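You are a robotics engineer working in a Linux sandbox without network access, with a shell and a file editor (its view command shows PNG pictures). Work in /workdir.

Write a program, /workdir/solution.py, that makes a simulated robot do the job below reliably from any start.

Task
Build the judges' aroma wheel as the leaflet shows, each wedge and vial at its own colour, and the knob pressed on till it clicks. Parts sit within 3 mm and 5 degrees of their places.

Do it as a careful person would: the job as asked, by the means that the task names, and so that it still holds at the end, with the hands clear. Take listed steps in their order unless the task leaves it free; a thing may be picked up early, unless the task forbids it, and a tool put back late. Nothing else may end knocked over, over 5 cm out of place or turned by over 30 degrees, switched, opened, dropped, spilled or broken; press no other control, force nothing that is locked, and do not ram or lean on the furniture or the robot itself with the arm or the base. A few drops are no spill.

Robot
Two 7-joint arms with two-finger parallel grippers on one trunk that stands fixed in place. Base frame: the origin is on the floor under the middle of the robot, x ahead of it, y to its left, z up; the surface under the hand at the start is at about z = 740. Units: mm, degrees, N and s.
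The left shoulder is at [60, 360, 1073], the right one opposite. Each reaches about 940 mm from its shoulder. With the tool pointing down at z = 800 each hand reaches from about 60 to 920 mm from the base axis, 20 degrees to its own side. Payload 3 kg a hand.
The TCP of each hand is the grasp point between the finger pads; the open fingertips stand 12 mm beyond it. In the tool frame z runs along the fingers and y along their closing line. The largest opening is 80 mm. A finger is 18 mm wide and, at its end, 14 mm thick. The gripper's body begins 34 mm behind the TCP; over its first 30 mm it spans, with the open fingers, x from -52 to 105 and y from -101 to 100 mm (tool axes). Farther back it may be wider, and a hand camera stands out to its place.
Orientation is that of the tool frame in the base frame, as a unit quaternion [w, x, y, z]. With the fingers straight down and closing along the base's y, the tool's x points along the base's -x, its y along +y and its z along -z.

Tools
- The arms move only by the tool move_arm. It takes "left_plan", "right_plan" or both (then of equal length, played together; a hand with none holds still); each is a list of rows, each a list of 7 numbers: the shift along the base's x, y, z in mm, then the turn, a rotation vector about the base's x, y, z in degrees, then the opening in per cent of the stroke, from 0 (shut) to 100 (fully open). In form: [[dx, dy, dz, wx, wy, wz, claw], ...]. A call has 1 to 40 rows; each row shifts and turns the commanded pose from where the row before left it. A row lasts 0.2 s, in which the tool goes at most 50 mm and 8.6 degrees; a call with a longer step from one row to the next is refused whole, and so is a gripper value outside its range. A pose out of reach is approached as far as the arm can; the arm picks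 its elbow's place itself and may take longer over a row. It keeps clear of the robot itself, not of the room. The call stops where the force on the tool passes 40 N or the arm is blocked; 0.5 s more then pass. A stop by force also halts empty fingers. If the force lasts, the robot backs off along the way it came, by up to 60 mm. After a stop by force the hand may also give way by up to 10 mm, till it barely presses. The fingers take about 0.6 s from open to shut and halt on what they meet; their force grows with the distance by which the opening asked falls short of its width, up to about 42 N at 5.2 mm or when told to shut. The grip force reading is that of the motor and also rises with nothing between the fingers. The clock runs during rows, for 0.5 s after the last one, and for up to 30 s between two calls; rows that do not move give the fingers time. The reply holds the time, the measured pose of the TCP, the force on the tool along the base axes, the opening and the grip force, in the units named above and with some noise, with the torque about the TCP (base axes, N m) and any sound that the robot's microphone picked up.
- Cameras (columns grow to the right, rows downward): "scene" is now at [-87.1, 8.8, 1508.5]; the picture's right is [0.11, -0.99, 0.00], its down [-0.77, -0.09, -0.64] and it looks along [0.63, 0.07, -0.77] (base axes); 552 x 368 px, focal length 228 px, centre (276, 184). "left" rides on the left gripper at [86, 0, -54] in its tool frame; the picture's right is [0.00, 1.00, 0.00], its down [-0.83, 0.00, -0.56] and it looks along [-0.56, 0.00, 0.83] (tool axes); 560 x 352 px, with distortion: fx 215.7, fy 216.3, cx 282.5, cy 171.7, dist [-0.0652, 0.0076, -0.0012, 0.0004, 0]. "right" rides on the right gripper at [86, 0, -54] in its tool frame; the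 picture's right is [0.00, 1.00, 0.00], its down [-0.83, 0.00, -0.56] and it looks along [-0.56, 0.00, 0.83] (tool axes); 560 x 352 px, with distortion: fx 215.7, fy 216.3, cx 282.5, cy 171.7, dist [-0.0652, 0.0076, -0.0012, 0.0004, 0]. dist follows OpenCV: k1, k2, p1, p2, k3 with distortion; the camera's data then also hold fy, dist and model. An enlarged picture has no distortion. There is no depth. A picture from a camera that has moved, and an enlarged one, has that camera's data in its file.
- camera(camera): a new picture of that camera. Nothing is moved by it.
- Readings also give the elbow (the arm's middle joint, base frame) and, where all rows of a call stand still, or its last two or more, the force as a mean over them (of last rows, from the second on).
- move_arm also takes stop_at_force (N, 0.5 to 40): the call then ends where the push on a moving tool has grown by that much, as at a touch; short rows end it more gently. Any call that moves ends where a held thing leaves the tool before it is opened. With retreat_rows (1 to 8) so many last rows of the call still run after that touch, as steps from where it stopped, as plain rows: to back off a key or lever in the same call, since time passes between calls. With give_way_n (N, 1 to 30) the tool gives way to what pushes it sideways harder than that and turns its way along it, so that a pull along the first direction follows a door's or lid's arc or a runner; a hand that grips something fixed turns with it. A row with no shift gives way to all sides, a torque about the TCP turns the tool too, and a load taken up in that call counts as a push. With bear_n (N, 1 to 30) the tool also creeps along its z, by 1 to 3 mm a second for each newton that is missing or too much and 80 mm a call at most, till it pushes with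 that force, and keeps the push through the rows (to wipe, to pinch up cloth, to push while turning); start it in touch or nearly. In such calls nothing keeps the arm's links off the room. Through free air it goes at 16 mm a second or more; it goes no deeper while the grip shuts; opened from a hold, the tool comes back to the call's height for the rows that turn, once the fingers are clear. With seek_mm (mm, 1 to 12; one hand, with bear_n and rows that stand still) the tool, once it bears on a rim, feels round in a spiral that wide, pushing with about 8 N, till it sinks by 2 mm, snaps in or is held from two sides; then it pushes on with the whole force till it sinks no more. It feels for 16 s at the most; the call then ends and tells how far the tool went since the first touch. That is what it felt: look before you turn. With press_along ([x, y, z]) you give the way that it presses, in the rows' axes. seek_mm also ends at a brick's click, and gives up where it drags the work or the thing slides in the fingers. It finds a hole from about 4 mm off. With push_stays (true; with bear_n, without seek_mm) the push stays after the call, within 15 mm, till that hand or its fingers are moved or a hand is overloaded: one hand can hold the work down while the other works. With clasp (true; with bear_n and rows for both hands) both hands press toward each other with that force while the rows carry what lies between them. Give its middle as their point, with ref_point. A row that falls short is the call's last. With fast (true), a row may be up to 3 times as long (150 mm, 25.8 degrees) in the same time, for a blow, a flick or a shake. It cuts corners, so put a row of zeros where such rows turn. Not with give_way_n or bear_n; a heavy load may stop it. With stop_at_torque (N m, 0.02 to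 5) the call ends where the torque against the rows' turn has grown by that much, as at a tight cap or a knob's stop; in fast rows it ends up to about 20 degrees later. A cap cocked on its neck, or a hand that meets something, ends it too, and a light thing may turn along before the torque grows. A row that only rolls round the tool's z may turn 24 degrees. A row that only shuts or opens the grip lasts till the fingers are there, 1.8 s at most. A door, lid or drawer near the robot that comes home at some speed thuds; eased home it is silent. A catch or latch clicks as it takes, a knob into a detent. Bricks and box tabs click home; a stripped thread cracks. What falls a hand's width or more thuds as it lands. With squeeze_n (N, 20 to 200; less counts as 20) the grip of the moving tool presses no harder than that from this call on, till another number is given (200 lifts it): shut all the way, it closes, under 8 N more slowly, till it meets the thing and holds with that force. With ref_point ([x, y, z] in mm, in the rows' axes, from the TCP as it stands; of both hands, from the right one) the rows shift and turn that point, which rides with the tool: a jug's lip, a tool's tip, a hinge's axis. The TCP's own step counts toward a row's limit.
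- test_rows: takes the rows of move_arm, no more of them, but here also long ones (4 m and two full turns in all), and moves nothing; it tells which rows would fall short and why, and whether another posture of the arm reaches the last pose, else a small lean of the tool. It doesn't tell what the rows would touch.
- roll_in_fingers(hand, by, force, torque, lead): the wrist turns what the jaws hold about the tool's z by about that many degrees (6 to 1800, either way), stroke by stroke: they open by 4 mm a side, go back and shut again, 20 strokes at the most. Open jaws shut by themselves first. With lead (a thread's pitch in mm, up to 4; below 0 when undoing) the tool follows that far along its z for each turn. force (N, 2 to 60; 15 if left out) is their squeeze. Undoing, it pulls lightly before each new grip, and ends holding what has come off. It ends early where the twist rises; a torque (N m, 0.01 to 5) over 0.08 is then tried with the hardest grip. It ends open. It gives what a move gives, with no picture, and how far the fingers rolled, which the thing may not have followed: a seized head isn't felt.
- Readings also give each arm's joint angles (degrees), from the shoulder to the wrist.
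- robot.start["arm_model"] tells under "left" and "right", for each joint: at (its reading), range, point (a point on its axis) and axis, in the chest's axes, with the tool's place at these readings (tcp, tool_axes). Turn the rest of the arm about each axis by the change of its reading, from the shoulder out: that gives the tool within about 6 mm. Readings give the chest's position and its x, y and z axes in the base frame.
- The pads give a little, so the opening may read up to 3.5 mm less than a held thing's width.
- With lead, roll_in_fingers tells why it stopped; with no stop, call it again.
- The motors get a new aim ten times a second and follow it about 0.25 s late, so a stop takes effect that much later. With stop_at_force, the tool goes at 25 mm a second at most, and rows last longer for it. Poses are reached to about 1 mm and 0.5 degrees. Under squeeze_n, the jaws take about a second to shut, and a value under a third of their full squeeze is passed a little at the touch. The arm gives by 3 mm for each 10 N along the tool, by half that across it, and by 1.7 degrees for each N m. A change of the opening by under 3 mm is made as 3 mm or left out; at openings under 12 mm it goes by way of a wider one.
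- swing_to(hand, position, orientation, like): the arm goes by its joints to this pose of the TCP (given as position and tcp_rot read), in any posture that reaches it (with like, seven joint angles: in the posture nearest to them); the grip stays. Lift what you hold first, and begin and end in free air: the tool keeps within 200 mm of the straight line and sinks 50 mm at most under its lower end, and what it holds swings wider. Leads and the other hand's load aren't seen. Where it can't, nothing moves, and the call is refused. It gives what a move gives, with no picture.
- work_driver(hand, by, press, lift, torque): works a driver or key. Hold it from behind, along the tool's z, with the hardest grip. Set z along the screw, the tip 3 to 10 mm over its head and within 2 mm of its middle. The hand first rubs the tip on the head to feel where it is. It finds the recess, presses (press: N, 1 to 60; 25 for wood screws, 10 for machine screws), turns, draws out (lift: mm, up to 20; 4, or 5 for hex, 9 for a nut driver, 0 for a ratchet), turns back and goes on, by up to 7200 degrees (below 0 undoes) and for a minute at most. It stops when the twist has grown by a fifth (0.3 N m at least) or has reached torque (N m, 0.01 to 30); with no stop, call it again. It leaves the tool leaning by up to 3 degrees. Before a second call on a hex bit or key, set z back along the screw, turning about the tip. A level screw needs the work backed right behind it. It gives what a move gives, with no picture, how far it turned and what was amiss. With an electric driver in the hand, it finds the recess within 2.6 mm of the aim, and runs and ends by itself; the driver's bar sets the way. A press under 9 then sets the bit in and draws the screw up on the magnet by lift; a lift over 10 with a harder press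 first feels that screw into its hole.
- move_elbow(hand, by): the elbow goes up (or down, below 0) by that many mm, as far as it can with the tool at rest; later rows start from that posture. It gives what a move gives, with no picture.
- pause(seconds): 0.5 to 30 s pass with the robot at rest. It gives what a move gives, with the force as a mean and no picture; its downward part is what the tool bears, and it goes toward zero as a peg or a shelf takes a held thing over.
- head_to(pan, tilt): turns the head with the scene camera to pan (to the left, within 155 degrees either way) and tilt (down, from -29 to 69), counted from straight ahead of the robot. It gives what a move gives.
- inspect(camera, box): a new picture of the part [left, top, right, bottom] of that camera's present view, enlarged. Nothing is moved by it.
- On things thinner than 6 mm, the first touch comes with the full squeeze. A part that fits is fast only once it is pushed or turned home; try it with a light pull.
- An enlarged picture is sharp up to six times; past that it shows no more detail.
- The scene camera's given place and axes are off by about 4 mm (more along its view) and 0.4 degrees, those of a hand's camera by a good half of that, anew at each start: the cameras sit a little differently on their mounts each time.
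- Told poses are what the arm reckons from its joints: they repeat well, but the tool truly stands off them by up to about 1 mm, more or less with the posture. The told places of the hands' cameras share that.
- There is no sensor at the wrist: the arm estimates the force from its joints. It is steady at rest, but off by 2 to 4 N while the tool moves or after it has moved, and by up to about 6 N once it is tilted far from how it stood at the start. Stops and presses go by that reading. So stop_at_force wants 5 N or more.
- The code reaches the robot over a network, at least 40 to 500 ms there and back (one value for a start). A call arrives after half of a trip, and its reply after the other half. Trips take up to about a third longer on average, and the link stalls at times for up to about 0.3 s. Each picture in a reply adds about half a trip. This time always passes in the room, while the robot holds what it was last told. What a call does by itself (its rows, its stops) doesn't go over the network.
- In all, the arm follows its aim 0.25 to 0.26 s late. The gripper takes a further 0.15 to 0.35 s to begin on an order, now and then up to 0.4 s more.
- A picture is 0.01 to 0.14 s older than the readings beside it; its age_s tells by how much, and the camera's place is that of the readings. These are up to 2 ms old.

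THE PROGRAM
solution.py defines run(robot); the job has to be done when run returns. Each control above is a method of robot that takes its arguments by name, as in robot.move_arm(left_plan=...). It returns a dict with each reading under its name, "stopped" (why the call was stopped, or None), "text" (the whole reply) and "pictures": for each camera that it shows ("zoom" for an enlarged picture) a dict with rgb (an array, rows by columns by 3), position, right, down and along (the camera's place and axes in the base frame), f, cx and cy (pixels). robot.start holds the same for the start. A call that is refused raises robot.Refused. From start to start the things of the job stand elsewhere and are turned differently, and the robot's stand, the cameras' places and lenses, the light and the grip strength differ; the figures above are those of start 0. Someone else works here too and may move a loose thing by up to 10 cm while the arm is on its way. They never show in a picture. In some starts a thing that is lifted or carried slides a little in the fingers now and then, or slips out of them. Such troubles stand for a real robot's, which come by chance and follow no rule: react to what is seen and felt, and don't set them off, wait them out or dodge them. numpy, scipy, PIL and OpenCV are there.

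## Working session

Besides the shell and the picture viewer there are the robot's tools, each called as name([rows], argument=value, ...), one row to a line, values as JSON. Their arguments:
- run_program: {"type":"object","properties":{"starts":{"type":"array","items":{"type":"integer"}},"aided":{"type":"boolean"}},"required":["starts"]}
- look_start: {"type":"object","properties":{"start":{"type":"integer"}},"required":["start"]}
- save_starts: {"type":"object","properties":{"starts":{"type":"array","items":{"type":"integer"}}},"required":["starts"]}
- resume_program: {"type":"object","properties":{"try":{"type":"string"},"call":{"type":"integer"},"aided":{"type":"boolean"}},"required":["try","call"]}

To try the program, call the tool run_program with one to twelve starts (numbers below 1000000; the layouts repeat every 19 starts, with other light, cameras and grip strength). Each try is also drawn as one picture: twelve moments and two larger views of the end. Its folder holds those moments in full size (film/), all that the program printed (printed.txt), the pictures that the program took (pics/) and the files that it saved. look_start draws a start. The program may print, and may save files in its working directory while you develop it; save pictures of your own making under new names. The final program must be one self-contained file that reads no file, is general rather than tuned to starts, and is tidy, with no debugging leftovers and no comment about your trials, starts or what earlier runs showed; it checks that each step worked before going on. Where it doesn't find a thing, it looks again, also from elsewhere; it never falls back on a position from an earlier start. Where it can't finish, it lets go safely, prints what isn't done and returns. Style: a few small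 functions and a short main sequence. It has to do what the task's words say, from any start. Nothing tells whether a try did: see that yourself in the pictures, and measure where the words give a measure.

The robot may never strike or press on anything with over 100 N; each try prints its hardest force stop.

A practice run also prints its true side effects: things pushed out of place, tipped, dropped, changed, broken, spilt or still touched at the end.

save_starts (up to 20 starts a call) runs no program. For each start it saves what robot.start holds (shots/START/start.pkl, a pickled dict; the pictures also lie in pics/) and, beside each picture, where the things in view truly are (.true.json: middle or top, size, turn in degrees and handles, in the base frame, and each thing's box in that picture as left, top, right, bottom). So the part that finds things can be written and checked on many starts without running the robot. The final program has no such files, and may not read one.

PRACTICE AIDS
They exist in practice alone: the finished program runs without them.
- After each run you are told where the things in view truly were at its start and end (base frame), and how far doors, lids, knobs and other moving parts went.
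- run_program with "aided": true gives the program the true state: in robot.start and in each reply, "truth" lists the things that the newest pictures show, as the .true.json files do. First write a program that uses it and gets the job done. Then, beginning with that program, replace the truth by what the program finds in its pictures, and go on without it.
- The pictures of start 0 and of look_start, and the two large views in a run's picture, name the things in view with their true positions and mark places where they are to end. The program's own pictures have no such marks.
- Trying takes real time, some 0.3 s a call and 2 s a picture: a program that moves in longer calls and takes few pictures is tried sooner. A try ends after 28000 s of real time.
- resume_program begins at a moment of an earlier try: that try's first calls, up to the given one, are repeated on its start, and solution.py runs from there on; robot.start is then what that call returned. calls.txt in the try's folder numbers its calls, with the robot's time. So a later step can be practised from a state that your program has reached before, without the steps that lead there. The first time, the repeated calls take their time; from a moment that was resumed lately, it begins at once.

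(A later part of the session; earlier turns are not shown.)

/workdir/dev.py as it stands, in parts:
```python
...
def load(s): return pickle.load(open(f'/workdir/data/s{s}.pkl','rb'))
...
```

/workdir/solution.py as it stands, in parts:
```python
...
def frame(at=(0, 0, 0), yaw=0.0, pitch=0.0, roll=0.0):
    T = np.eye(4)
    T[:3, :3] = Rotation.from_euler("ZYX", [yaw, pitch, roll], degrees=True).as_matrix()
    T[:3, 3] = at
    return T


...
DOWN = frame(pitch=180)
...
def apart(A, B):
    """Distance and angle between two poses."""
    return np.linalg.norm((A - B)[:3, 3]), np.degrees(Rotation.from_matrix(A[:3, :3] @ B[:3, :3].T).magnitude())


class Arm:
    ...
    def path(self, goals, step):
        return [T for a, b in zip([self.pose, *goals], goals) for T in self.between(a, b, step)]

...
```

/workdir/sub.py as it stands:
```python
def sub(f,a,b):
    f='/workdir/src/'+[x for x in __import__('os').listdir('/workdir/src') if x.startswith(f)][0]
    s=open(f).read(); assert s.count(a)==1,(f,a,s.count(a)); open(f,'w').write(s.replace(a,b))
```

```bash
cd /workdir && cat src/f_job.py
```

```text
# ---------------------------------------------------------------- the table as the robot knows it

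WEDGES = [colour + " wedge" for colour in COLOURS]
VIALS = [colour + " vial" for colour in ("brown", "green", "yellow", "red", "purple")]
STEPS = [*WEDGES, "hub", "knob", *VIALS]    # in the leaflet's order
LOOKOUTS = [None, *itertools.product((460, 660), (-150, -420, 150, 420), (960,)), None]    # None: the head


class Stuck(Exception):
    """The job can't go on."""


class Bench:
    def __init__(self, robot):
        self.robot, self.arms = robot, [Arm(robot, "right"), Arm(robot, "left")]
        self.world, self.seated = {}, []
        self.astray, self.falls = set(), {}    # parts whose place is in doubt; where parts last left the fingers
        self.luck, self.lookouts = np.random.default_rng(0), iter(LOOKOUTS)

    def seat(self, name):
        if kind(name) in ("hub", "knob"):
            return raised(self.world["base"], FLOOR + PLATE + (20 if name == "knob" else 0))
        wedge = name.replace("vial", "wedge")
        T = self.world["base"] @ frame(yaw=72 * WEDGES.index(wedge)) @ frame((SOCKET_AT + 0.4, 0, FLOOR))
        return T if name == wedge else moved(T, (self.world[wedge] - T)[:3, 3] * [0.6, 0.6, 0] + [0, 0, 9])

    def park(self, *arms):
        for arm in arms:
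            if apart(arm.pose, arm.home)[0] > 20:
                arm.move(*route(arm, self.world, arm.pose, arm.home), arm.home)
                arm.raise_elbow()

    def travel(self, arm, goal, load=None):
        self.park(*(other for other in self.arms if other is not arm))
        if not arm.move(*route(arm, self.world, arm.pose, goal, load), goal):
            return False
        arm.raise_elbow()
        return True

    def fit_base(self, view, near, reach, enough=0.55):
        """Find the base near a pose; what is seated on it goes along. Returns whether it was found."""
        riders = {name: np.linalg.inv(self.world["base"]) @ self.world[name] for name in self.seated}
        shape, fits = base_shape([riders[name] for name in WEDGES if name in riders]), []
        for turn, far in ((0, 0), (0, reach), (-4, reach), (4, reach), (-9, reach), (9, reach)):
            T = near @ frame(yaw=turn)
            for step in (far, far / 3):
                others = placed(self.world, "base", *riders)
                others += [(shape_of(name), raised(T @ where, -1.5)) for name, where in riders.items()]
                T = slide(view, "base", T, step, others, shape=shape)[1]
            fits.append(refine(view, shape, T, ON_TABLE, others))
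        T, found = max(fits, key=lambda f: f[1] + 0.13 * (apart(f[0], near)[1] < 1.3))    # a turn needs clear evidence
        note("base", np.array([f[1] for f in fits]) * 100, found, err("base", T))  #D
        if found > enough:
            self.world.update({name: T @ where for name, where in riders.items()}, base=T)
        return found > enough

    def scene_tile(self, whole, point):
        size = np.array(whole.rgb.shape[1::-1])
        half = size * whole.f / 1400
        middle = whole.project(point)[0].clip(half, size - half)
        box = np.r_[middle - half, middle + half].round().astype(int).tolist()
        return View(self.robot.inspect(camera="scene", box=box)["pictures"]["zoom"])

    def survey(self):
        """With both arms aside, find everything in the head camera's pictures."""
        self.park(*self.arms)
        before = dict(self.world)
        for pan, tilt in ((0, 50), (-15, 45), (15, 55)):
            self.robot.head_to(pan=pan, tilt=tilt)
            whole = View(self.robot.camera(camera="scene")["pictures"]["scene"])
            base = find_base(whole)
            views = [self.scene_tile(whole, base[:3, 3] + by) for by in ([120, 0, 60], [-100, -340, 0], [-100, 300, 0])]
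            if self.fit_base(views[0], base, 9, enough=0.4):
                break
        else:
            raise Stuck("the base is not to be seen")
        if before and apart(before["base"], self.world["base"])[0] < 25:    # the hands' cameras knew it better
            for view in views:
                view.eye += (before["base"] - self.world["base"])[:3, 3]
            self.world = before
        self.world = {name: self.world[name] for name in ("base", *self.seated)}
        self.world["leaflet"] = find_leaflet(views[0], self.world["base"])
        [snap("find", self, view) for view in views[1:]]  #D
        for name in sorted((*WEDGES, "rack", *VIALS, "hub", "knob"), key=self.astray.__contains__):
            if name not in self.world:
                score, T = max((search(view, name, self.world) for view in views[1:]), key=lambda f: f[0])
                note("find", name, score, err(name, T))  #D
                if score > (FAIR if name in self.astray else 0.12):
                    self.world[name] = T

    def overlook(self, name, x, y, z=900):
        """Look for the thing from above this spot with a hand's camera. Returns whether the hand got there."""
        arm = self.arms[int(y > 0)]
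        there = self.travel(arm, frame((x - 40, y, z)) @ DOWN)
        self.update(arm, name)
        return there

    def hunt(self, name):
        """Look for a lost thing with the head camera and from above."""
        note("HUNT", name)  #D
        self.astray.add(name)
        for spot in self.lookouts:
            self.survey() if spot is None else self.overlook(name, *spot)
            if name in self.world:
                return
        raise Stuck(f"the {name} is not to be found")

    def hiding(self, name):
        """What may hide parts of a thing: the others, and the base up to its rim."""
        return [*placed(self.world, name), (SHAPES["base"], raised(self.world["base"], 7.5))]

    def follow(self, view, name, enough):
        """Fits of the thing where it was and, unless those score enough, anywhere in the picture; best first."""
        fits = [match(view, name, self.world[name], self.hiding(name), reach) for reach in (3, 20) if name in self.world]
        if all(score < enough for score, _ in fits):
            fits.append(search(view, name, self.world))
        return sorted(fits, key=lambda f: -f[0])

    def examine(self, arm, view, name, poses, spread):
        """Try the poses, also end over end, in enlarged pictures. Returns the best score and pose."""
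        close_ups, fits, known = [], [(0.0, None, None)], self.world.get(name, UPRIGHT)
        for T in poses:
            points = carry(T, shape_of(name).points)
            if view.shows(points).mean() < 0.6:
                continue
            close_up = next((c for c in close_ups if c.shows(points[view.shows(points, 15)]).all()), None)
            if close_up is None:
                close_ups.append(close_up := arm.close_up(points[view.shows(points)]))
                close_up.white = view.white
                snap("zoom", self, close_up, name, view.white)  #D
            for way in both_ways(name, T):
                score, fit = match(close_up, name, way, self.hiding(name), 3, spread)
                if apart(fit, known)[0] < 3 or holder(name, fit, self.world) in WEDGES:
                    score *= 1.6    # two looks agree, or it is a vial that shows poorly against its wedge
                fits.append((score * can_rest(name, fit, self.world), fit, close_up))
        [note("  exam", "table" if spread is ON_TABLE else "piled", name, f[0], err(name, f[1])) for f in sorted(fits[1:], key=lambda f: -f[0])[:2]]  #D
        score, T, close_up = max(fits, key=lambda f: f[0])
        if score > 0 and kind(name) == "vial":
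            T = cap_end(close_up, T, self.hiding(name), known)
        return score, T

    def update(self, arm, wanted):
        """Bring the places of the wanted part and of the things near a hand's camera up to date."""
        view = arm.look(WIDE)
        snap("update", self, view, wanted)  #D
        if wanted in self.world and apart(self.world[wanted], self.world["base"])[0] < 150:
            self.fit_base(view, self.world["base"], 18)
        for name, T in list(self.world.items()):
            if name not in (wanted, "base", "leaflet", *self.seated) and view.scale(T[:3, 3]) > 0.6:
                if in_sight(view, shape_of(name), T, self.hiding(name)) > 0.6:
                    score, T = self.follow(view, name, FAIR)[0]
                    note("   near", name, score, err(name, T))  #D
                    self.world[name] = T if score > FAIR else self.world[name]
        fits = self.follow(view, wanted, 1)
        score, T = fits[0]
        note("update", wanted, score, err(wanted, T))  #D
        if wanted in self.astray or score < FAIR or T[2, 2] < 0.9:
            score, T = self.examine(arm, view, wanted, [T for score, T in fits if score > FAINT], ON_TABLE)
            if wanted in self.falls and score < GOOD:
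                poses = [self.world[wanted]] if wanted in self.world else []
                poses += search_piled(view, wanted, self.world, self.seat(wanted), self.falls[wanted])
                piled = self.examine(arm, view, wanted, poses, PILED)
                score, T = piled if 0.8 * piled[0] > score else (score, T)
        self.world.pop(wanted, None)
        if score > (0.16 if wanted in self.astray else FAINT):
            self.world[wanted] = T

    def sits(self, view, name):
        """Whether the picture shows the part in its place."""
        snap("check", self, view, name)  #D
        self.fit_base(view, self.world["base"], 18)
        score, T = match(view, name, self.seat(name), self.hiding(name), 0, (3, 3, 0.3, 1, 1, 3))
        off = np.linalg.inv(self.seat(name)) @ T
        note("check", name, score, twist_of(off), err(name, T))  #D
        if score < FAINT:
            return False
        self.world[name] = T
        return np.hypot(*off[:2, 3]) < 2.7 and (kind(name) != "wedge" or abs(heading(off[:, 0])) < 4)


# ---------------------------------------------------------------- handling the parts

FIRM, SLID = (0.7, 0.4, 0.7, 0.7, 0.7, 2), (3, 0.4, 3, 1, 6, 5)    # how far a held part may be off, in the tool frame
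PRESS = {"press_along": [0, 0, -1]}


def choose(bench, name, seat, luck):
    """A move for the part which the robot itself finds in reach."""
    for _ in range(8):
        move = plan(bench.arms, bench.world, name, seat, luck, graze=name in bench.astray)
        if move is None:
            return None
        place = move.stop @ move.spin @ np.linalg.inv(bench.world[name]) @ move.pick
        bench.park(*(arm for arm in bench.arms if arm is not move.arm))
        if move.arm.can(raised(move.pick, HOVER), move.pick, raised(move.pick, 110), raised(place, HOVER), place):
            return move
        note("REACH")  #D
        luck = bench.luck


def approach(bench, name, aside, luck):
    """Bring a hand over the part until a close look agrees with the plan. Returns the move, or None."""
    seen = False
    for _ in range(6):
        if name not in bench.world:
            bench.hunt(name)
            seen = False
        move = choose(bench, name, None if aside else bench.seat(name), luck)
        if move is None:
            if seen:
                return None
            seen = bench.overlook(name, *bench.world[name][:2, 3])
            continue
        arm = move.arm
        distance, angle = apart(arm.pose, raised(move.pick, HOVER))
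        arm.width, arm.asked, luck = move.width, move.width + SLACK, None
        if seen and distance < 30 and angle < 45:
            return move
        seen = bench.travel(arm, raised(move.pick, HOVER))
        bench.update(arm, name)


def pick(bench, move, name):
    """Take the part. Returns its pose in the tool frame, or None."""
    arm, doubtful = move.arm, name in bench.astray
    bench.astray.add(name)
    if bench.travel(arm, raised(move.pick, HOVER)):
        arm.move(move.pick, step=10, stop_at_force=12)
    if apart(arm.pose, move.pick)[0] < 5:
        arm.grip(0)
        if arm.holds():
            holding(name)  #D
            return np.linalg.inv(arm.pose) @ bench.world.pop(name)
    note("MISSED", name)  #D
    if doubtful:
        del bench.world[name]


def see_held(view, arm, name, held):
    """Where the part now sits in the fingers."""
    T, found = refine(view, shape_of(name), arm.pose @ held, FIRM, reach=1, pivot=arm.pose)
    fits = [(found + 0.07, T)]
    for down, tip in itertools.product((0, -4, -8), (0, -7, 7)):
        start = raised(arm.pose @ frame(pitch=tip) @ held, down)
        fits.append(refine(view, shape_of(name), start, SLID, reach=2.5, pivot=arm.pose)[::-1])
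    score, T = max(fits, key=lambda f: f[0])
    note("held" if T is fits[0][1] else "SLID", np.array([f[0] for f in fits]) * 100, twist_of(np.linalg.inv(arm.pose) @ T @ np.linalg.inv(held)), err(name, T))  #D
    return np.linalg.inv(arm.pose) @ T


def aim(bench, view, name):
    """Measure the part's seat in a close picture. Returns whether it was seen."""
    if not any(bench.fit_base(view, bench.world["base"], reach) for reach in (18, 45)):
        return False
    if kind(name) == "vial":
        wedge = name.replace("vial", "wedge")
        bench.world[wedge], found = refine(view, SHAPES["wedge"], bench.world[wedge], (1.5, 1.5, 0.3, 0.1, 0.1, 1.5),
                                           bench.hiding(wedge), reach=2)
        note("socket", found, err(wedge, bench.world[wedge]))  #D
    return True


def lower(arm, name, goal, into_seat):
    """Lower the part till it touches; on a seat's rim, feel for the way in. Returns whether it is down."""
    depth, clicks = DEPTHS[kind(name)], arm.clicks
    if not arm.move(raised(goal, depth + 5), step=15, stop_at_force=10):
        note("RETRY", name)  #D
        return False
    arm.move(raised(goal, -3), step=3, stop_at_force=8)
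    note("gap", name, (arm.pose - goal)[:3, 3])  #D
    if into_seat and arm.holds() and 2.5 < (arm.pose - goal)[2, 3] < depth - 3:
        arm.stay(18, bear_n=14, **PRESS)
        note("PUSH gap", name, (arm.pose - goal)[:3, 3])  #D
    if into_seat and arm.holds() and (arm.pose - goal)[2, 3] > 2.5:
        arm.stay(2, bear_n=10, seek_mm=4, **PRESS)
        note("SEEK gap", name, (arm.pose - goal)[:3, 3])  #D
    if into_seat and name == "knob":
        for force in (20, 30):
            if arm.holds() and arm.clicks == clicks:
                arm.stay(8, bear_n=force, **PRESS)
        return arm.clicks > clicks
    return arm.holds() and (arm.pose - goal)[2, 3] < 3


def place(bench, move, name, held):
    """Carry the held part to the move's end and set it down. Returns whether it got there."""
    arm = move.arm

    def goal():
        T = (bench.seat(name) if move.final else move.stop) @ move.spin @ np.linalg.inv(held)
        return raised(T, max(TABLE + 19 - T[2, 3], 0))    # the fingertips stay off the table

    for _ in range(4):
        bench.travel(arm, raised(goal(), DEPTHS[kind(name)] + 45), carry(held, shape_of(name).points))
        if not arm.holds():
            note("LOST", name)  #D
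            snap("lost", bench, arm.look(WIDE), name)  #D
            return False
        view = arm.look(NEAR)
        snap("place", bench, view, name, arm.pose, held, move.final)  #D
        held = see_held(view, arm, name, held)
        view.blind.append((shape_of(name), arm.pose @ held))
        if move.final and not aim(bench, view, name):
            bench.survey()
        elif lower(arm, name, goal(), move.final):
            bench.world[name] = arm.pose @ held
            return True
    return False


def shift(bench, name, aside=False, luck=None):
    """Make one move with the part, toward its seat or else aside. Returns whether the part has arrived."""
    move = approach(bench, name, aside, luck)
    if move is None:
        if not aside:
            make_room(bench, name)
        return False
    arm, origin = move.arm, bench.world[name]
    held = pick(bench, move, name)
    down = False
    try:
        down = held is not None and place(bench, move, name, held)
    finally:
        if held is not None and not down and arm.holds():
            place(bench, move._replace(stop=origin, spin=UPRIGHT, final=False), name, held)
        arm.grip(move.width + SLACK)
        arm.move(raised(arm.pose, HOVER), step=25)
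    x, y, _ = arm.pose[:3, 3]
    bench.lookouts = iter([None, (x, y), (x - 60, y), *LOOKOUTS])
    if held is not None:
        bench.falls[name] = arm.pose
        if span(arm.pose, bench.seat(name)) < 40:
            bench.world.setdefault(name, bench.seat(name))    # if it slipped here, it may have fallen into its seat
    arrived = down and (aside or move.final and bench.sits(arm.look(NEAR), name))
    holding(None) if move.final else 0  #D
    return arrived


def make_room(bench, name):
    """Move the cramped part to a free spot, or else a neighbour that is in the way; with none, look again."""
    note("ROOM", name)  #D
    if name in bench.world and plan(bench.arms, bench.world, name, None, graze=True) and shift(bench, name, aside=True):
        return
    for other in STEPS[::-1]:
        if name in bench.world and other in bench.world and other not in (name, *bench.seated):
            without = {k: T for k, T in bench.world.items() if k != other}
            near = apart(bench.world[name], bench.world[other])[0] < 200
            if near and plan(bench.arms, without, name, bench.seat(name)) and shift(bench, other, aside=True):
                return
    bench.survey()


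def install(bench, name):
    if not any(shift(bench, name, luck=bench.luck if attempt > 2 else None) for attempt in range(9)):
        raise Stuck(f"the {name} would not go into its place")
    bench.seated.append(name)
    progress(name)  #D


def run(robot):
    bench = Bench(robot)
    try:
        bench.park(*bench.arms)
        for arm in bench.arms:
            arm.calibrate()
        bench.survey()
        preseat(bench)  #D
        for name in STEPS:
            if name in bench.seated: continue  #D
            install(bench, name)
    except (Stuck, robot.Refused) as reason:
        print(f"Stopped: {reason}. Not done: {', '.join(name for name in STEPS if name not in bench.seated)}.")
    else:
        print("The aroma wheel is built.")
    bench.park(*bench.arms)
```

```bash
cd /workdir && cat src/a_geo.py src/e_plan.py
```

```text
import collections
import contextlib
import functools
import itertools

import cv2
import numpy as np
from scipy.ndimage import gaussian_filter1d, map_coordinates, maximum_filter
from scipy.spatial import ConvexHull
from scipy.spatial.transform import Rotation

TABLE = 740.0
COLOURS = ("purple", "red", "yellow", "green", "brown")    # anticlockwise round the base
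FLOOR, PLATE, SOCKET_AT = 14.0, 10.0, 63.0                 # pocket floor, wedge plate, socket radius


# ---------------------------------------------------------------- geometry

def frame(at=(0, 0, 0), yaw=0.0, pitch=0.0, roll=0.0):
    T = np.eye(4)
    T[:3, :3] = Rotation.from_euler("ZYX", [yaw, pitch, roll], degrees=True).as_matrix()
    T[:3, 3] = at
    return T


def moved(T, by):
    return frame(by) @ T


def raised(T, by):
    return moved(T, (0, 0, by))


def carry(T, points):
    return np.asarray(points, float) @ T[:3, :3].T + T[:3, 3]


def span(A, B):
    """The level distance between two poses."""
    return np.hypot(*(A - B)[:2, 3])


def heading(v):
    return np.degrees(np.arctan2(v[1], v[0]))


def wrap(angle):
    return (angle + 180) % 360 - 180


def arc(radius, z, at=(0, 0), span=(0, 360), n=37):
    a = np.radians(np.linspace(*span, n))
    return np.c_[at[0] + radius * np.cos(a), at[1] + radius * np.sin(a), np.full(n, z)]


def lathe(*profile):
    return np.vstack([arc(radius, z)[:-1] for z, radius in profile])


def block(xs, ys, zs):
    return np.array(list(itertools.product(xs, ys, zs)), float)


def samples(a, b, step):
    n = int(np.ceil(np.linalg.norm(b - a) / step))
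    return a + np.outer((np.arange(n) + 0.5) / n, b - a)


class Shape:
    """A union of convex solids with painted lines.

    The first `tinted` solids carry its colour, the first `drawn` show their edges, and its `skin` is clear.
    """

    def __init__(self, solids, lines=(), tinted=None, drawn=None, step=3.0, skin=0.3):
        hulls = [ConvexHull(s) for s in solids]
        self.solids, self.tinted, self.skin = solids, solids[:tinted], skin
        self.planes = [np.unique(h.equations.round(5), axis=0) for h in hulls]
        sides = [(a, b, np.zeros(3), np.zeros(3)) for line in lines for a, b in zip(line, line[1:])]
        for h in hulls[:drawn]:
            for i, k in itertools.product(range(len(h.simplices)), range(3)):
                n, m = h.equations[i, :3], h.equations[h.neighbors[i, k], :3]
                if i < h.neighbors[i, k] and n @ m < 0.9999:
                    sides.append((*h.points[np.delete(h.simplices[i], k)], n, m))
        self.edges = np.array([(p, (b - a) / np.linalg.norm(b - a), n, m)
                               for a, b, n, m in sides for p in samples(a, b, step)])
        self.points = np.vstack([*solids, self.edges[:, 0]])
        inside = [np.vstack([s.mean(0) + k * (s[::1 + len(s) // 30] - s.mean(0)) for k in (0.5, 0.8)]) for s in solids]
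        self.bulk, self.core = np.vstack(inside), np.vstack(inside[:tinted])
        self.middle = np.mean([np.vstack(self.tinted).min(0), np.vstack(self.tinted).max(0)], 0)
        self.radius, self.length = np.linalg.norm(self.points - self.middle, axis=1).max(), self.points[:, 2].max()

    def entry(self, T, starts, ways, inset=0.0):
        """How far along each ray (in lengths of its way) the shape begins; inf for a miss."""
        starts, ways = carry(np.linalg.inv(T), starts), ways @ T[:3, :3]
        first = np.full(len(ways), np.inf)
        for planes in self.planes:
            rate = ways @ planes[:, :3].T + 1e-9
            t = -(starts @ planes[:, :3].T + planes[:, 3] + inset) / rate
            near, far = np.where(rate < 0, t, 0).max(1), np.where(rate > 0, t, np.inf).min(1)
            first = np.where(near < far, np.minimum(first, near), first)
        return first

    def outline(self, T, eye, others=()):
        """Points and directions of the edges that can be seen from the eye."""
        p, way, n, m = self.edges.transpose(1, 0, 2)
        sight = carry(np.linalg.inv(T), eye) - p
        front, back = (n * sight).sum(1) >= 0, (m * sight).sum(1) >= 0
        keep = (front != back) | (front & ((n * m).sum(1) < 0.6))
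        p, way = carry(T, p[keep]), way[keep] @ T[:3, :3].T
        for shape, where in [(self, T), *others]:
            keep = shape.entry(where, eye, p - eye, shape.skin) > 1
            p, way = p[keep], way[keep]
        return p, way


def wedge_shape():
    rim = np.vstack([arc(99.2, 0, (-SOCKET_AT, 0), (-34.7, 34.7), 13), [[-50.4, 6.4, 0], [-50.4, -6.4, 0]]])
    return Shape([np.vstack([rim, rim + [0, 0, PLATE]]), lathe((PLATE, 17), (29, 17))], [arc(13.5, 29)])


def base_shape(wedges=()):
    """The base, with the sockets of the wedges that sit on it at these poses."""
    lines = [arc(4.5, 59, n=13), *(carry(T, arc(radius, 29, n=25)) for T in wedges for radius in (13.5, 17))]
    for a in range(0, 360, 72):
        lines.append(arc(16, FLOOR, arc(64, 0, span=(a, a), n=1)[0], n=25))
        inner, outer = (arc(r, 20.5, span=(a - 30, a + 30), n=21) for r in (103.7, 112.5))
        lines += [np.vstack([outer[:1], inner, outer[-1:]]), outer]
    return Shape([lathe((0, 113), (FLOOR, 113)), lathe((FLOOR, 6), (58, 6))], lines, drawn=0, step=5)


@functools.cache
def hand_shape(opening, whole=True):
    """The gripper in the tool frame; the whole of it includes the camera and the wrist."""
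    g = opening / 2
    boxes = [((-9, 9), (s * g, s * (g + wide)), zs) for s in (1, -1) for wide, zs in ((14, (-8, 12)), (24, (-34, -8)))]
    boxes += [((-20, 20), (-101, 101), (-34, -50)), ((-28, 28), (-101, 101), (-55, -110)),
              ((-53, -28), (-18, 18), (-44, -84)), ((80, 110), (-22, 22), (-58, -85))]
    solids = [block(*(np.linspace(a, b, 2 + int(abs(b - a) / 19)) for a, b in box)) for box in boxes]
    return Shape(solids + [lathe((-110, 50), (-150, 90), (-260, 90))] if whole else solids[:5], step=100)


PAD = np.array([(6.5, 13, 11.4), (6.5, 0, 11.4), (2.2, 0, 12.2), (-2.3, 0, 12.2), (-7, 0, 11.3), (-9, 0, 5.9),
                (-8.7, 0, -5.3), (-8.7, 9, -5.3)])
OPEN_PADS = Shape([block((-20, 20), (-101, 101), (-34, -50))],
                  [(PAD + [0, 40, 0]) * [1, s, 1] for s in (1, -1)], drawn=0, step=0.7)
SHEET = np.array([[0, -209, 1], [0, 209, 1], [152, 209, 263], [152, -209, 263], [0, -209, 1]], float)
SHAPES = {
    "base": base_shape(),
    "wedge": wedge_shape(),
    "hub": Shape([lathe((0, 27), (4.6, 27)), lathe((4.6, 14), (20, 14))], [arc(7.2, 20, n=19)]),
    "knob": Shape([lathe((0, 13.3), (5, 13.5), (20, 8.5)), lathe((10, 10.5), (38, 7.8)),
                   lathe((32, 7.5), (43, 15), (55.5, 15), (59, 12.5), (60, 10))], [arc(6.5, 0, n=19)], step=2),
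    "vial": Shape([lathe((45.8, 10.8), (62, 10.8)), lathe((0.9, 10.8), (45.8, 11)), lathe((2, 9.25), (37.5, 9.25))],
                  tinted=1, step=2, skin=2.2),
    "rack": Shape([block((-130, 130), (-22, 22), (0, 22))],
                  [arc(12, 22, (x, 0), n=13) for x in range(-104, 105, 52)], step=6),
    "leaflet": Shape([np.vstack([SHEET, SHEET * [1.3, 1, 0]])], [SHEET], drawn=0, step=10),
}


def kind(name):
    return name.split()[-1]


def shape_of(name):
    return SHAPES[kind(name)]


# ---------------------------------------------------------------- planning

SPINS, TIPS = np.arange(0, 360, 10), np.arange(-130, 131, 10)
ACROSS = np.array([[frame(yaw=spin, pitch=tip) @ DOWN for tip in TIPS] for spin in SPINS])
ENDWISE = np.array([[frame(yaw=spin, roll=roll) @ frame((aside, 0, 0)) for roll in (90, -90) for aside in (0, -4, 4)]
                    for spin in SPINS])
HOLDS = {    # height on the part, its width there, and tool poses; all but the first serve only to set it aside
    "wedge": [(26, 34, ACROSS)],
    "hub": [(21, 28, ACROSS)],
    "knob": [(50, 30, ACROSS), (4, 27, ACROSS), (30, 60, ENDWISE)],
    "vial": [(55, 22, ACROSS), (31, 22, ACROSS), (8, 22, ACROSS), (31, 62, ENDWISE)],
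}
DEPTHS = {"wedge": 7, "hub": 35, "knob": 15, "vial": 20}    # how deep a part goes into its seat
SLACK, HOVER = 14, 85    # how much wider than a part the fingers open; height of a look before a grasp
CELL, CORNER = 2.0, np.array([-200, -1100])


def relief(world, margin, wary=25):
    """A height map of the table and its things, grown by the margin; the leaflet, less well known, by `wary`."""
    heights = np.full((800, 1100), TABLE + 1.5, np.float32)
    for name, T in world.items():
        grown = max(margin, wary) if name == "leaflet" else margin
        extent = (carry(T, shape_of(name).points)[:, :2] - CORNER) / CELL
        low, high = (np.clip(e, 0, heights.shape).astype(int) for e in (extent.min(0) - grown, extent.max(0) + grown))
        cells = np.mgrid[low[0]:high[0], low[1]:high[1]].reshape(2, -1)
        starts = np.c_[(cells.T + 0.5) * CELL + CORNER, np.full(cells.shape[1], 1200)]
        top = 1200 - shape_of(name).entry(T, starts, starts * 0 + [0, 0, -1], inset=-grown)
        heights[tuple(cells)] = np.maximum(heights[tuple(cells)], top)
    return heights


def headroom(heights, points, poses):
    """For each pose, how far the points stay above the height map."""
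    x, y, z = (poses[:, :3, :3] @ points.T + poses[:, :3, 3:]).transpose(1, 0, 2)
    i, j = (((v - c) / CELL).astype(int).clip(0, n - 1) for v, c, n in zip((x, y), CORNER, heights.shape))
    return (z - heights[i, j]).min(1)


def grasps(name, T, hold):
    """Tool poses that take the part by this hold, for each spin about its axis, and the width that they span."""
    height, width, poses = HOLDS[kind(name)][hold]
    poses = T @ frame((0, 0, height)) @ poses
    poses[..., 2, 3] = poses[..., 2, 3].clip(carry(T, shape_of(name).points)[:, 2].clip(TABLE).min() + 17.5)
    return poses, width


def grasp_costs(arms, maps, poses, width, most_slant=0.15):
    """The cost of each grasp for each arm."""
    hovers, slant = poses + raised(np.eye(4), HOVER) - np.eye(4), abs(poses[..., 2, 1])
    costs = np.array([np.maximum(arm.strain(poses), arm.strain(hovers)) + 10 * slant for arm in arms])
    costs[:, slant > most_slant] = np.inf
    some = np.isfinite(costs).any(0)
    hand = hand_shape(width + SLACK).points
    for heights, penalty in maps:
        costs[:, some] += np.where(headroom(heights, hand, poses[some]) < 0, penalty, 0)
    return costs


def stopovers(world, heights, name, room):
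    """Poses on free spots of the table in which the part can be set down to be taken anew."""
    T, base = world[name], world["base"][:3, 3]
    spots = block(base[0] + np.arange(-270, 100, 60), base[1] + np.arange(-480, 481, 60), (TABLE,))
    disc = np.vstack([arc(r, 5) for r in np.arange(0, room, 15)])
    spots = spots[headroom(heights, disc, np.array([frame(s) for s in spots])) > 0]
    spots = spots[np.argsort(np.linalg.norm(spots - (T[:3, 3] + base - [200, 0, 0]) / 2, axis=1))[:16:2]]
    rests = [frame(yaw=turn) for turn in range(0, 360, 60)] if kind(name) == "wedge" else [UPRIGHT]
    if T[2, 2] < 0.7:
        rests += [frame(yaw=turn) @ rest @ frame((0, 0, -30)) for turn in range(0, 360, 60)
                  for rest, _, _ in RESTS[kind(name)] if abs(rest[2, 2]) < 0.7]
    return [moved(rest, spot) for spot in spots for rest in rests]


Move = collections.namedtuple("Move", "arm pick width stop spin final")


def plan(arms, world, name, seat, luck=None, graze=False, hold=0):
    """The first move of the cheapest way to the seat (with none, to a free spot), by up to two stopovers.

    With `graze`, the fingers may brush what lies under or beside the part if there is no other grasp.
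    """
    others = {other: T for other, T in world.items() if other != name}
    maps = [(relief(others, margin), penalty) for margin, penalty in ((3.5, np.inf), (10, 2), (22, 1))]
    stops = stopovers(world, maps[1][0], name, 130) if seat is None else [*stopovers(world, maps[1][0], name, 85), seat]
    if not stops:
        return None
    picks, width = grasps(name, world[name], hold)
    if graze:
        tight = [(relief(others, 1, wary=0) - 6, np.inf), (relief(others, 2.5, wary=8) - 3, 8), (maps[0][0], 8)]
        here = grasp_costs(arms, tight + maps[1:], picks, width, most_slant=0.5)
    else:
        here = grasp_costs(arms, maps, picks, width)
    here += [np.einsum("...ij,ij", picks[..., :3, :3], arm.pose[:3, :3]) / -8 for arm in arms]
    here += 0 if luck is None else luck.uniform(0, 3, here.shape) + luck.uniform(0, 4, (2, 1, 1))
    costs = np.array([grasp_costs(arms, maps, *grasps(name, T, hold)) for T in stops])
    spins = costs.argmin(2) if kind(name) != "wedge" else None
    if spins is not None:
        costs = costs.min(2, keepdims=True)
    onward = np.zeros(len(stops))
    if seat is not None:
        costs[-1][..., abs(TIPS) > 30] = np.inf
        links = np.array([(costs + c).min((1, 2, 3)) for c in costs]) + 4
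        onward = (links + np.r_[links[-1, :-1], 0]).min(1)
        onward[-1] = 0
    total = here + costs + onward[:, None, None, None]
    if np.isinf(total.min()):
        more = seat is None and hold + 1 < len(HOLDS[kind(name)])
        return plan(arms, world, name, None, luck, graze, hold + 1) if more else None
    stop, a, spin, tip = np.unravel_index(total.argmin(), total.shape)
    turn = frame(yaw=0 if spins is None else SPINS[spins[stop, a, tip]] - SPINS[spin])
    note("plan", name, arms[a].side, "cost", total.min(), "tip", TIPS[tip], f"HOLD{hold}"*(hold>0), "to", stops[stop][:3, 3], stops[stop][2, 2])  #D
    return Move(arms[a], picks[spin, tip], width, stops[stop], turn, stops[stop] is seat)


def route(arm, world, start, goal, load=None):
    """Up, across and down from start to goal, clear of the things with the hand and its load."""
    points = hand_shape(80).points if load is None else np.vstack([hand_shape(40).points, load])
    poses = np.array(arm.between(start, goal, 10))
    lack = -headroom(np.maximum(relief(world, 12), TABLE + 72), points, poses)
    level = (poses[:, 2, 3] + lack)[lack > 0].max(initial=0)
    return [raised(T, level - T[2, 3]) for T in (start, goal) if T[2, 3] < level]
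```

```bash
cd /workdir && cat src/b_vision.py src/c_find.py; cat build.py; cat sub.py
```

```text
# ---------------------------------------------------------------- vision

HUES = {"purple": (-81, 18), "red": (-3, 9), "yellow": (50, 9), "green": (133, 22), "brown": (19, 5),
        "hub": (48, 14), "knob": (36, 7), "rack": (28, 5)}


class View:
    """An undistorted picture with its camera."""

    def __init__(self, picture, pose=None, blind=()):
        self.pose = frame(picture["position"]) if pose is None else pose
        if pose is None:
            self.pose[:3, :3] = Rotation.from_matrix(np.c_[picture["right"], picture["down"], picture["along"]]).as_matrix()
        self.axes, self.eye = self.pose[:3, :3].T, self.pose[:3, 3]
        self.f, self.centre = picture["f"], np.array([picture["cx"], picture["cy"]]) - 0.5
        self.rgb = np.array(picture["rgb"], np.float32)
        self.blind = list(blind)    # shapes that hide part of the picture

    def project(self, points):
        p = (np.atleast_2d(points) - self.eye) @ self.axes.T
        return self.centre + self.f * p[..., :2] / np.maximum(p[..., 2:], 1)

    def lift(self, pixel, z):
        """The point at height z that the pixel shows."""
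        way = np.r_[(np.asarray(pixel) - self.centre) / self.f, 1] @ self.axes
        return self.eye + way * (z - self.eye[2]) / min(way[2], -1e-3)

    def scale(self, point):
        return self.f / max((point - self.eye) @ self.axes[2], 1)

    def shows(self, points, margin=2):
        uv = self.project(points)
        return ((uv > margin) & (uv < np.array(self.rgb.shape[1::-1]) - 1 - margin)).all(1)

    def read(self, image, points, *layer):
        u, v = self.project(points).round().astype(int).transpose(-1, *range(points.ndim - 1))
        return image[(*layer, v.clip(0, len(self.rgb) - 1), u.clip(0, self.rgb.shape[1] - 1))]

    def white(self):
        """The colour of the table."""
        light = self.rgb.sum(2)
        grey = (np.ptp(self.rgb, axis=2) < 0.12 * light) | (light == light.max())
        return np.median(self.rgb[grey & (light >= np.percentile(light[grey], 70))], axis=0).astype(np.float32)

    @functools.lru_cache(8)
    def tint(self, name):
        """How well each pixel has the thing's colour."""
        hsv = cv2.cvtColor(cv2.GaussianBlur(self.rgb, (0, 0), 0.8) / self.white, cv2.COLOR_RGB2HSV)
        hue, width = HUES[name.split()[0]]
        return np.clip(2 - abs(wrap(hsv[..., 0] - hue)) / width, 0, 1) * np.clip(hsv[..., 1] * 10 - 0.8, 0, 1)

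    @functools.lru_cache(6)
    def edge_maps(self, blur):
        """Edge strength, from 0 to 1, for eight directions of the normal."""
        smooth = cv2.GaussianBlur(self.rgb, (0, 0), blur)
        gy, gx = np.gradient(smooth * blur, axis=(0, 1))
        angles = np.arange(8, dtype=np.float32) * np.pi / 8
        slopes = np.stack([np.linalg.norm(gx * np.cos(a) + gy * np.sin(a), axis=2) for a in angles])
        maps = np.maximum(slopes - np.roll(slopes, 4, axis=0), 0) / (slopes.max(0) + 6)
        maps[:, [0, -1]] = maps[:, :, [0, -1]] = 0.2
        return maps


def in_sight(view, shape, T, others):
    """The share of the shape's outline that the picture shows."""
    seen = shape.outline(T, view.eye, [*others, *view.blind])[0]
    return view.shows(seen).sum() / len(shape.outline(T, view.eye)[0])


def nearest_edges(view, points, ways, window):
    """For each model point: its pixel, the normal there, the shift to the picture's edge, its strength."""
    uv = view.project(points)
    normal = (view.project(points + 0.1 * ways) - uv)[:, ::-1] * [1, -1]
    normal /= np.linalg.norm(normal, axis=1, keepdims=True) + 1e-9
    steps = np.arange(-np.ceil(2 * window) - 3, np.ceil(2 * window) + 3.1, 0.5)
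    at = (uv[:, None] + steps[:, None] * normal[:, None]).transpose(2, 0, 1)[::-1]
    colours = np.stack([map_coordinates(view.rgb[..., k], at, order=1, mode="nearest") for k in range(3)], -1)
    slope = np.linalg.norm(gaussian_filter1d(colours, 1.6, axis=1, order=1), axis=2) * 2
    peaks = np.where(slope >= maximum_filter(slope, (1, 3)), slope, 0)
    k = (np.sqrt(peaks) * np.exp(-0.5 * (steps / window) ** 2))[:, 1:-1].argmax(1) + 1
    a, b, c = (slope[np.arange(len(k)), k + i] for i in (-1, 0, 1))
    return uv, normal, steps[k] + 0.25 * (a - c) / np.minimum(a - 2 * b + c, -1e-6), b


def twisted(T, twist, pivot):
    """T shifted (mm) and turned (degrees) by the twist, which is given in the pivot's frame."""
    step = frame(twist[:3])
    step[:3, :3] = Rotation.from_rotvec(twist[3:], degrees=True).as_matrix()
    return pivot @ step @ np.linalg.inv(pivot) @ T


def refine(view, shape, T, spread, others=(), reach=4.0, pivot=None):
    """Fit the shape's edges to the picture. Returns the pose and the share of edges that were found."""
    pivot = frame(carry(T, shape.middle)) if pivot is None else pivot
    scale, twist = view.scale(carry(T, shape.middle)), np.zeros(6)
    fine = max(0.8, 0.35 * scale)
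    for window in np.geomspace(max(reach * scale, fine), fine, 6):
        now = twisted(T, twist, pivot)
        points, ways = shape.outline(now, view.eye, [*others, *view.blind])
        inside = view.shows(points)
        if inside.sum() < 12:
            return T, 0.0
        points, ways = points[inside], ways[inside]
        uv, normal, shift, strength = nearest_edges(view, points, ways, window)
        J = np.stack([((view.project(carry(twisted(np.eye(4), d, pivot), points)) - uv) * normal).sum(1)
                      for d in 0.01 * np.eye(6)], 1) / 0.01
        step = np.zeros(6)
        for soft in (1.5, 1, 0.6, 0.5):
            weight = np.minimum(strength / 8, 1) / (1 + ((shift - J @ step) / (soft * window)) ** 2) ** 2
            weight *= 60 / len(shift) / fine ** 2
            prior = 1 / np.square(spread)
            step = np.linalg.solve(J.T @ (J * weight[:, None]) + np.diag(prior), J.T @ (weight * shift) - prior * twist)
        twist += step
    found = (abs(shift - J @ step) < 1.3 * fine) * np.clip(strength / 3 - 0.6, 0, 1)
    return twisted(T, twist, pivot), found.mean()


def slide(view, name, T, reach, others=(), count=150, shape=None):
    """Try level shifts of the pose within reach. Returns the best score and pose."""
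    shape, middle = shape or shape_of(name), carry(T, shape_of(name).middle)
    points, ways = shape.outline(T, view.eye, [*others, *view.blind])
    if len(points) < 12:
        return 0.0, T
    points, ways = points[::1 + len(points) // count], ways[::1 + len(points) // count]
    grid = np.linspace(-reach, reach, 2 * min(int(reach / 1.5), 10) + 1)
    shifts, score = block(grid, grid, (0,))[:, None], 1
    if name.split()[0] in HUES:
        out = points[::2] + 5 * (points[::2] - middle) / np.linalg.norm(points[::2] - middle, axis=1)[:, None]
        for other, where in [(shape, T), *(o for o in others if o[0] is SHAPES["rack"] and kind(name) == "vial")]:
            out = out[np.isinf(other.entry(where, view.eye, out - view.eye))]
        core = carry(T, shape.core[::1 + 2 * len(shape.core) // count])
        inner, outer = (view.read(view.tint(name), p + shifts).sum(1) / max(len(p), 1) for p in (core, out))
        best = np.argsort(0.5 * outer - inner)[:120]
        shifts, score = shifts[best], np.maximum(inner - 0.5 * outer, 0)[best]
    bins = np.round(heading((view.project(points + 0.1 * ways) - view.project(points)).T) / 22.5 + 4).astype(int) % 8
    blur = 0.7 * np.ptp(grid[:2]) * view.scale(middle)
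    score = score * view.read(view.edge_maps(1 if blur < 1.5 else 2 if blur < 3 else 4), points + shifts, bins).mean(1)
    return score.max(), moved(T, shifts[score.argmax(), 0])


def blobs(view, name, z, others, piled):
    """Points at height z where the picture shows the thing's colour in a patch of its size, best first."""
    tint, weight = view.tint(name), np.ones(view.rgb.shape[:2], np.float32)
    for shape, T in others:
        for solid in shape.solids:
            hull = cv2.convexHull(view.project(carry(T, solid)).clip(-4000, 4000).astype(np.int32))
            cv2.fillConvexPoly(weight, hull, 0 if shape is SHAPES["leaflet"] else 1 if piled else 0 if shape is SHAPES["base"] else 0.45)
    tint = tint * weight
    size = 0.3 * np.ptp(np.vstack(shape_of(name).tinted), axis=0)[:2].prod() ** 0.5
    size *= view.scale(view.lift(np.array(view.rgb.shape[1::-1]) / 2, z))
    heat = cv2.GaussianBlur(tint, (0, 0), size) - 0.5 * cv2.GaussianBlur(tint, (0, 0), 3 * size)
    v, u = np.nonzero((heat > 0.1) & (heat == maximum_filter(heat, int(3 * size) + 1)))
    return [view.lift((u[k], v[k]), z) for k in np.argsort(-heat[v, u])]


# ---------------------------------------------------------------- finding things

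UPRIGHT = np.eye(4)
RESTS = {    # the ways a thing can rest on the table, the turns to try for each, and how likely it is
    "wedge": [(UPRIGHT, range(0, 360, 12), 1)],
    "hub": [(UPRIGHT, [0], 1)],
    "knob": [(frame((0, 0, 13.4), pitch=88.3), range(0, 360, 15), 1), (UPRIGHT, [0], 1)],
    "vial": [(UPRIGHT, [0], 1), (frame((0, 0, 10.8), pitch=89.7), range(0, 360, 15), 0.7),
             (frame((0, 0, 62), pitch=180), [0], 0.6)],
    "rack": [(UPRIGHT, range(0, 180, 5), 1)],
}
ON_TABLE = (20, 20, 0.5, 0.1, 0.1, 15)    # how far a fit may shift and turn a resting thing
PILED, LEANS = (10, 10, 2, 8, 8, 15), (0, 18, -18, 36, -36)
AREA, BOUNCE = 700, 170    # how far parts lie from the base, and how far from its fall one may lodge
FAINT, FAIR, GOOD, SURE = 0.08, 0.21, 0.35, 0.5    # scores of a match


def placed(world, *without):
    return [(shape_of(name), T) for name, T in world.items() if name not in without]


def holder(name, T, world):
    """The rack or the wedge that a vial stands in; None for any other thing or pose."""
    if kind(name) == "vial" and abs(T[2, 2]) > 0.9:
        for other, where in world.items():
            x, y, _ = abs(carry(np.linalg.inv(where), T[:3, 3]))
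            if other == "rack" and x < 120 and y < 18 or kind(other) == "wedge" and np.hypot(x, y) < 5:
                return other


def can_rest(name, T, world):
    """Whether the thing would neither stand where another one is nor float."""
    bulk, points = carry(T, shape_of(name).bulk), carry(T, shape_of(name).points)
    buried = max(np.isfinite(shape.entry(where, bulk, bulk * 0 + [0, 0, 1], inset=1)).mean()
                 for shape, where in placed(world, name, holder(name, T, world)))
    gap = min(shape.entry(where, points, points * 0 - [0, 0, 1], inset=-6).min() for shape, where in placed(world, name))
    return buried < 0.2 and (gap < 8 or abs(points[:, 2].min() - TABLE) < 7)


def match(view, name, T, others, reach, spread=ON_TABLE):
    """Fit the thing near the given pose. Returns the score and the pose."""
    T = slide(view, name, T, reach, others)[1]
    T, found = refine(view, shape_of(name), T, spread, others, reach=2.5)
    return found * slide(view, name, T, 0, others)[0] * min(in_sight(view, shape_of(name), T, others) / 0.55, 1) ** 2, T


def both_ways(name, T):
    """The pose and, for a long thing, the same end over end."""
    return [T, T @ frame((0, 0, shape_of(name).length), pitch=180)] if kind(name) in ("vial", "knob") else [T]


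def cap_end(view, T, others, known):
    """Turn a vial's pose the right way round. Only its edges tell, and not when it is seen from an end."""
    sight = T[:3, 3] - view.eye
    if abs(T[:3, 2] @ sight) > 0.96 * np.linalg.norm(sight):
        return max(both_ways("vial", T), key=lambda way: way[:3, 2] @ known[:3, 2])
    note("   ends", *[match(view, "vial", way, others, 3)[0] for way in both_ways("vial", T)])  #D
    return max(both_ways("vial", T), key=lambda way: match(view, "vial", way, others, 3)[0])


def guesses(view, name, world, attitudes, level, near, within):
    """Rough poses for the thing at the patches of its colour near a place, resting at this level."""
    shape, others = shape_of(name), placed(world, name)
    spots = blobs(view, name, level + carry(attitudes[0], shape.middle)[2], others, level > TABLE)
    steep = [at for at in spots if view.eye[2] - at[2] > 0.48 * np.linalg.norm(view.eye - at)]
    for spot in [at for at in steep if span(frame(at), near) < within][:4]:
        poses = [moved(T, spot - carry(T, shape.middle)) for T in attitudes]
        trials = sorted((slide(view, name, T, 0.45 * shape.radius, count=60) for T in poses), key=lambda t: -t[0])
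        yield from (slide(view, name, T, 0.45 * shape.radius, others) for _, T in trials[:4])


def search(view, name, world):
    """The best pose for the thing on the table or in the rack, and its score."""
    best = 0.0, None
    for rest, turns, odds in RESTS[kind(name)]:
        for _, T in guesses(view, name, world, [frame(yaw=turn) @ rest for turn in turns], TABLE, world["base"], AREA):
            score, T = match(view, name, raised(T, 5 * (holder(name, T, world) == "rack")), placed(world, name), 8)
            if odds * score > best[0] and can_rest(name, T, world):
                best = odds * score, T
            if best[0] > SURE:
                return best
    return best


def search_piled(view, name, world, seat, fall):
    """Likely poses for a part that has lodged in its seat or on other things near its fall, best first."""
    others, trials = placed(world, name), []
    if span(seat, fall) < BOUNCE:
        trials = [slide(view, name, seat @ frame((0, 0, up), 0, pitch / 2, roll / 2), 3, others)
                  for up in np.linspace(0, DEPTHS[kind(name)], 4) for pitch in LEANS for roll in LEANS]
    for rest, turns, _ in RESTS[kind(name)]:
        leans = [(p, r) for p in LEANS for r in (LEANS if rest is UPRIGHT else [0]) if np.hypot(p, r) < 45]
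        if rest is UPRIGHT and kind(name) in ("vial", "knob"):    # tall things can't stand aslant
            leans = [(0, 0)]
        attitudes = [frame((0, 0, 0), turn, *lean) @ rest for turn in turns for lean in leans]
        for level in (12, 23, 34, 44):
            trials += guesses(view, name, world, attitudes, TABLE + level, fall, BOUNCE)
    fits = [match(view, name, T, others, 6, PILED) for _, T in sorted(trials, key=lambda t: -t[0])[:30]]
    return [T for score, T in sorted(fits, key=lambda f: -f[0])[:15] if score > FAINT]


def find_base(view):
    """The base is where the five colours lie round a centre, inside and on the rim."""
    tints = [cv2.GaussianBlur(view.tint(c), (0, 0), 1) for c in COLOURS]
    centres = block(np.arange(300, 950, 5), np.arange(-500, 500, 5), (TABLE,))
    best = -1.0, None
    for turn in range(0, 360, 6):
        marks = [carry(frame(yaw=turn + 72 * k), [[64, 0, FLOOR], [102, 37, 20], [102, -37, 20]]) for k in range(5)]
        score = np.prod([view.read(t, centres[:, None] + m) @ [0.6, 0.2, 0.2] for t, m in zip(tints, marks)], axis=0)
        if score.max() > best[0]:
            best = score.max(), frame(centres[score.argmax()], turn)
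    return best[1]


def find_leaflet(view, base):
    """The leaflet leans behind the base and faces the robot."""
    trials = [slide(view, "leaflet", frame(base[:3, 3] + [x, y, 0], turn), 60)
              for x in (170, 290) for y in (-120, 0, 120) for turn in range(-18, 19, 4)]
    fits = [match(view, "leaflet", T, (), 15) for _, T in sorted(trials, key=lambda t: -t[0])[:4]]
    return max(fits, key=lambda f: f[0])[1]
import sys,glob
final='final' in sys.argv
s=''.join(open(f).read() for f in sorted(glob.glob('/workdir/src/[a-f]_*.py')))
if final: s=''.join(l for l in s.splitlines(True) if not l.rstrip().endswith('#D'))
else: s+=open('/workdir/src/z_debug.py').read()
for a in sys.argv[1:]:
    if '=' in a: s+=a+'\n'
open('/workdir/solution.py','w').write(s); compile(s,'s','exec'); print(len(s.splitlines()),'lines')
def sub(f,a,b):
    f='/workdir/src/'+[x for x in __import__('os').listdir('/workdir/src') if x.startswith(f)][0]
    s=open(f).read(); assert s.count(a)==1,(f,a,s.count(a)); open(f,'w').write(s.replace(a,b))
```

```bash
cd /workdir && python - <<'E'
from sub import sub
sub('d','''        way = ends[1] - ends[0]
        n = int(max(np.linalg.norm(way[:3]) / step, 1.05 * np.linalg.norm(way[3:]) / 8.2)) + 1
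        return [frame(p[:3], *p[3:]) @ DOWN for p in np.linspace(*ends, n + 1)]
''','''        for n in itertools.count(int(max(np.divide(apart(start, goal), (step, 7.8)))) + 2):
            poses = [frame(p[:3], *p[3:]) @ DOWN for p in np.linspace(*ends, n)]
            if all(apart(a, b)[1] < 7.8 for a, b in zip(poses, poses[1:])):
                return poses
''')
E
python build.py LIMIT=150
cat > t47.py <<'E'
import numpy as np, pickle, time, types, glob
import solution as S
st=pickle.load(open(sorted(glob.glob('shots/*/start.pkl'))[0],'rb'))
r=types.SimpleNamespace(start=st)
arm=S.Arm(r,'right')
rng=np.random.default_rng(0)
worst=0;wl=0;t=time.time();ns=[]
for k in range(400):
    P=[S.frame(rng.uniform([300,-600,760],[800,100,1100]), rng.uniform(-180,180), rng.uniform(-55,55), rng.uniform(-40,40))@S.DOWN for _ in range(2)]
    arm.pose=P[0]
    rows=np.array(arm.rows(arm.path([P[1]],45)+[P[1]]))
    worst=max(worst,np.linalg.norm(rows[:,3:6],axis=1).max()); wl=max(wl,np.linalg.norm(rows[:,:3],axis=1).max()); ns.append(len(rows))
print(worst,wl,(time.time()-t)/400,np.mean(ns),max(ns))
E
python t47.py; ls runs 2>/dev/null | tail -3; ls
```

```text
1170 lines
7.799806016963236 44.9533367266926 0.0036124521493911743 21.0575 48
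028_start30
028_start96
028_start97
build.py
data
dev.py
devlib.py
ev.sh
fitlib.py
meas.py
meas2.py
meas3.py
mont.py
pics
runs
shots
solution.py
src
start0
sub.py
t1.py
t10.py
t11.py
t12.py
t13.py
t14.py
t15.py
t16.py
t17.py
t18.py
t19.py
t2.py
t20.py
t21.py
t22.py
t23.py
t24.py
t25.py
t26.py
t27.py
t28.py
t29.py
t3.py
t30.py
t31.py
t32.py
t33.py
t34.py
t35.py
t36.py
t37.py
t38.py
t39.py
t4.py
t40.py
t41.py
t42.py
t43.py
t44.py
t45.py
t46.py
t47.py
t5.py
t6.py
t7.py
t8.py
t9.py
tab.py
view.py
```

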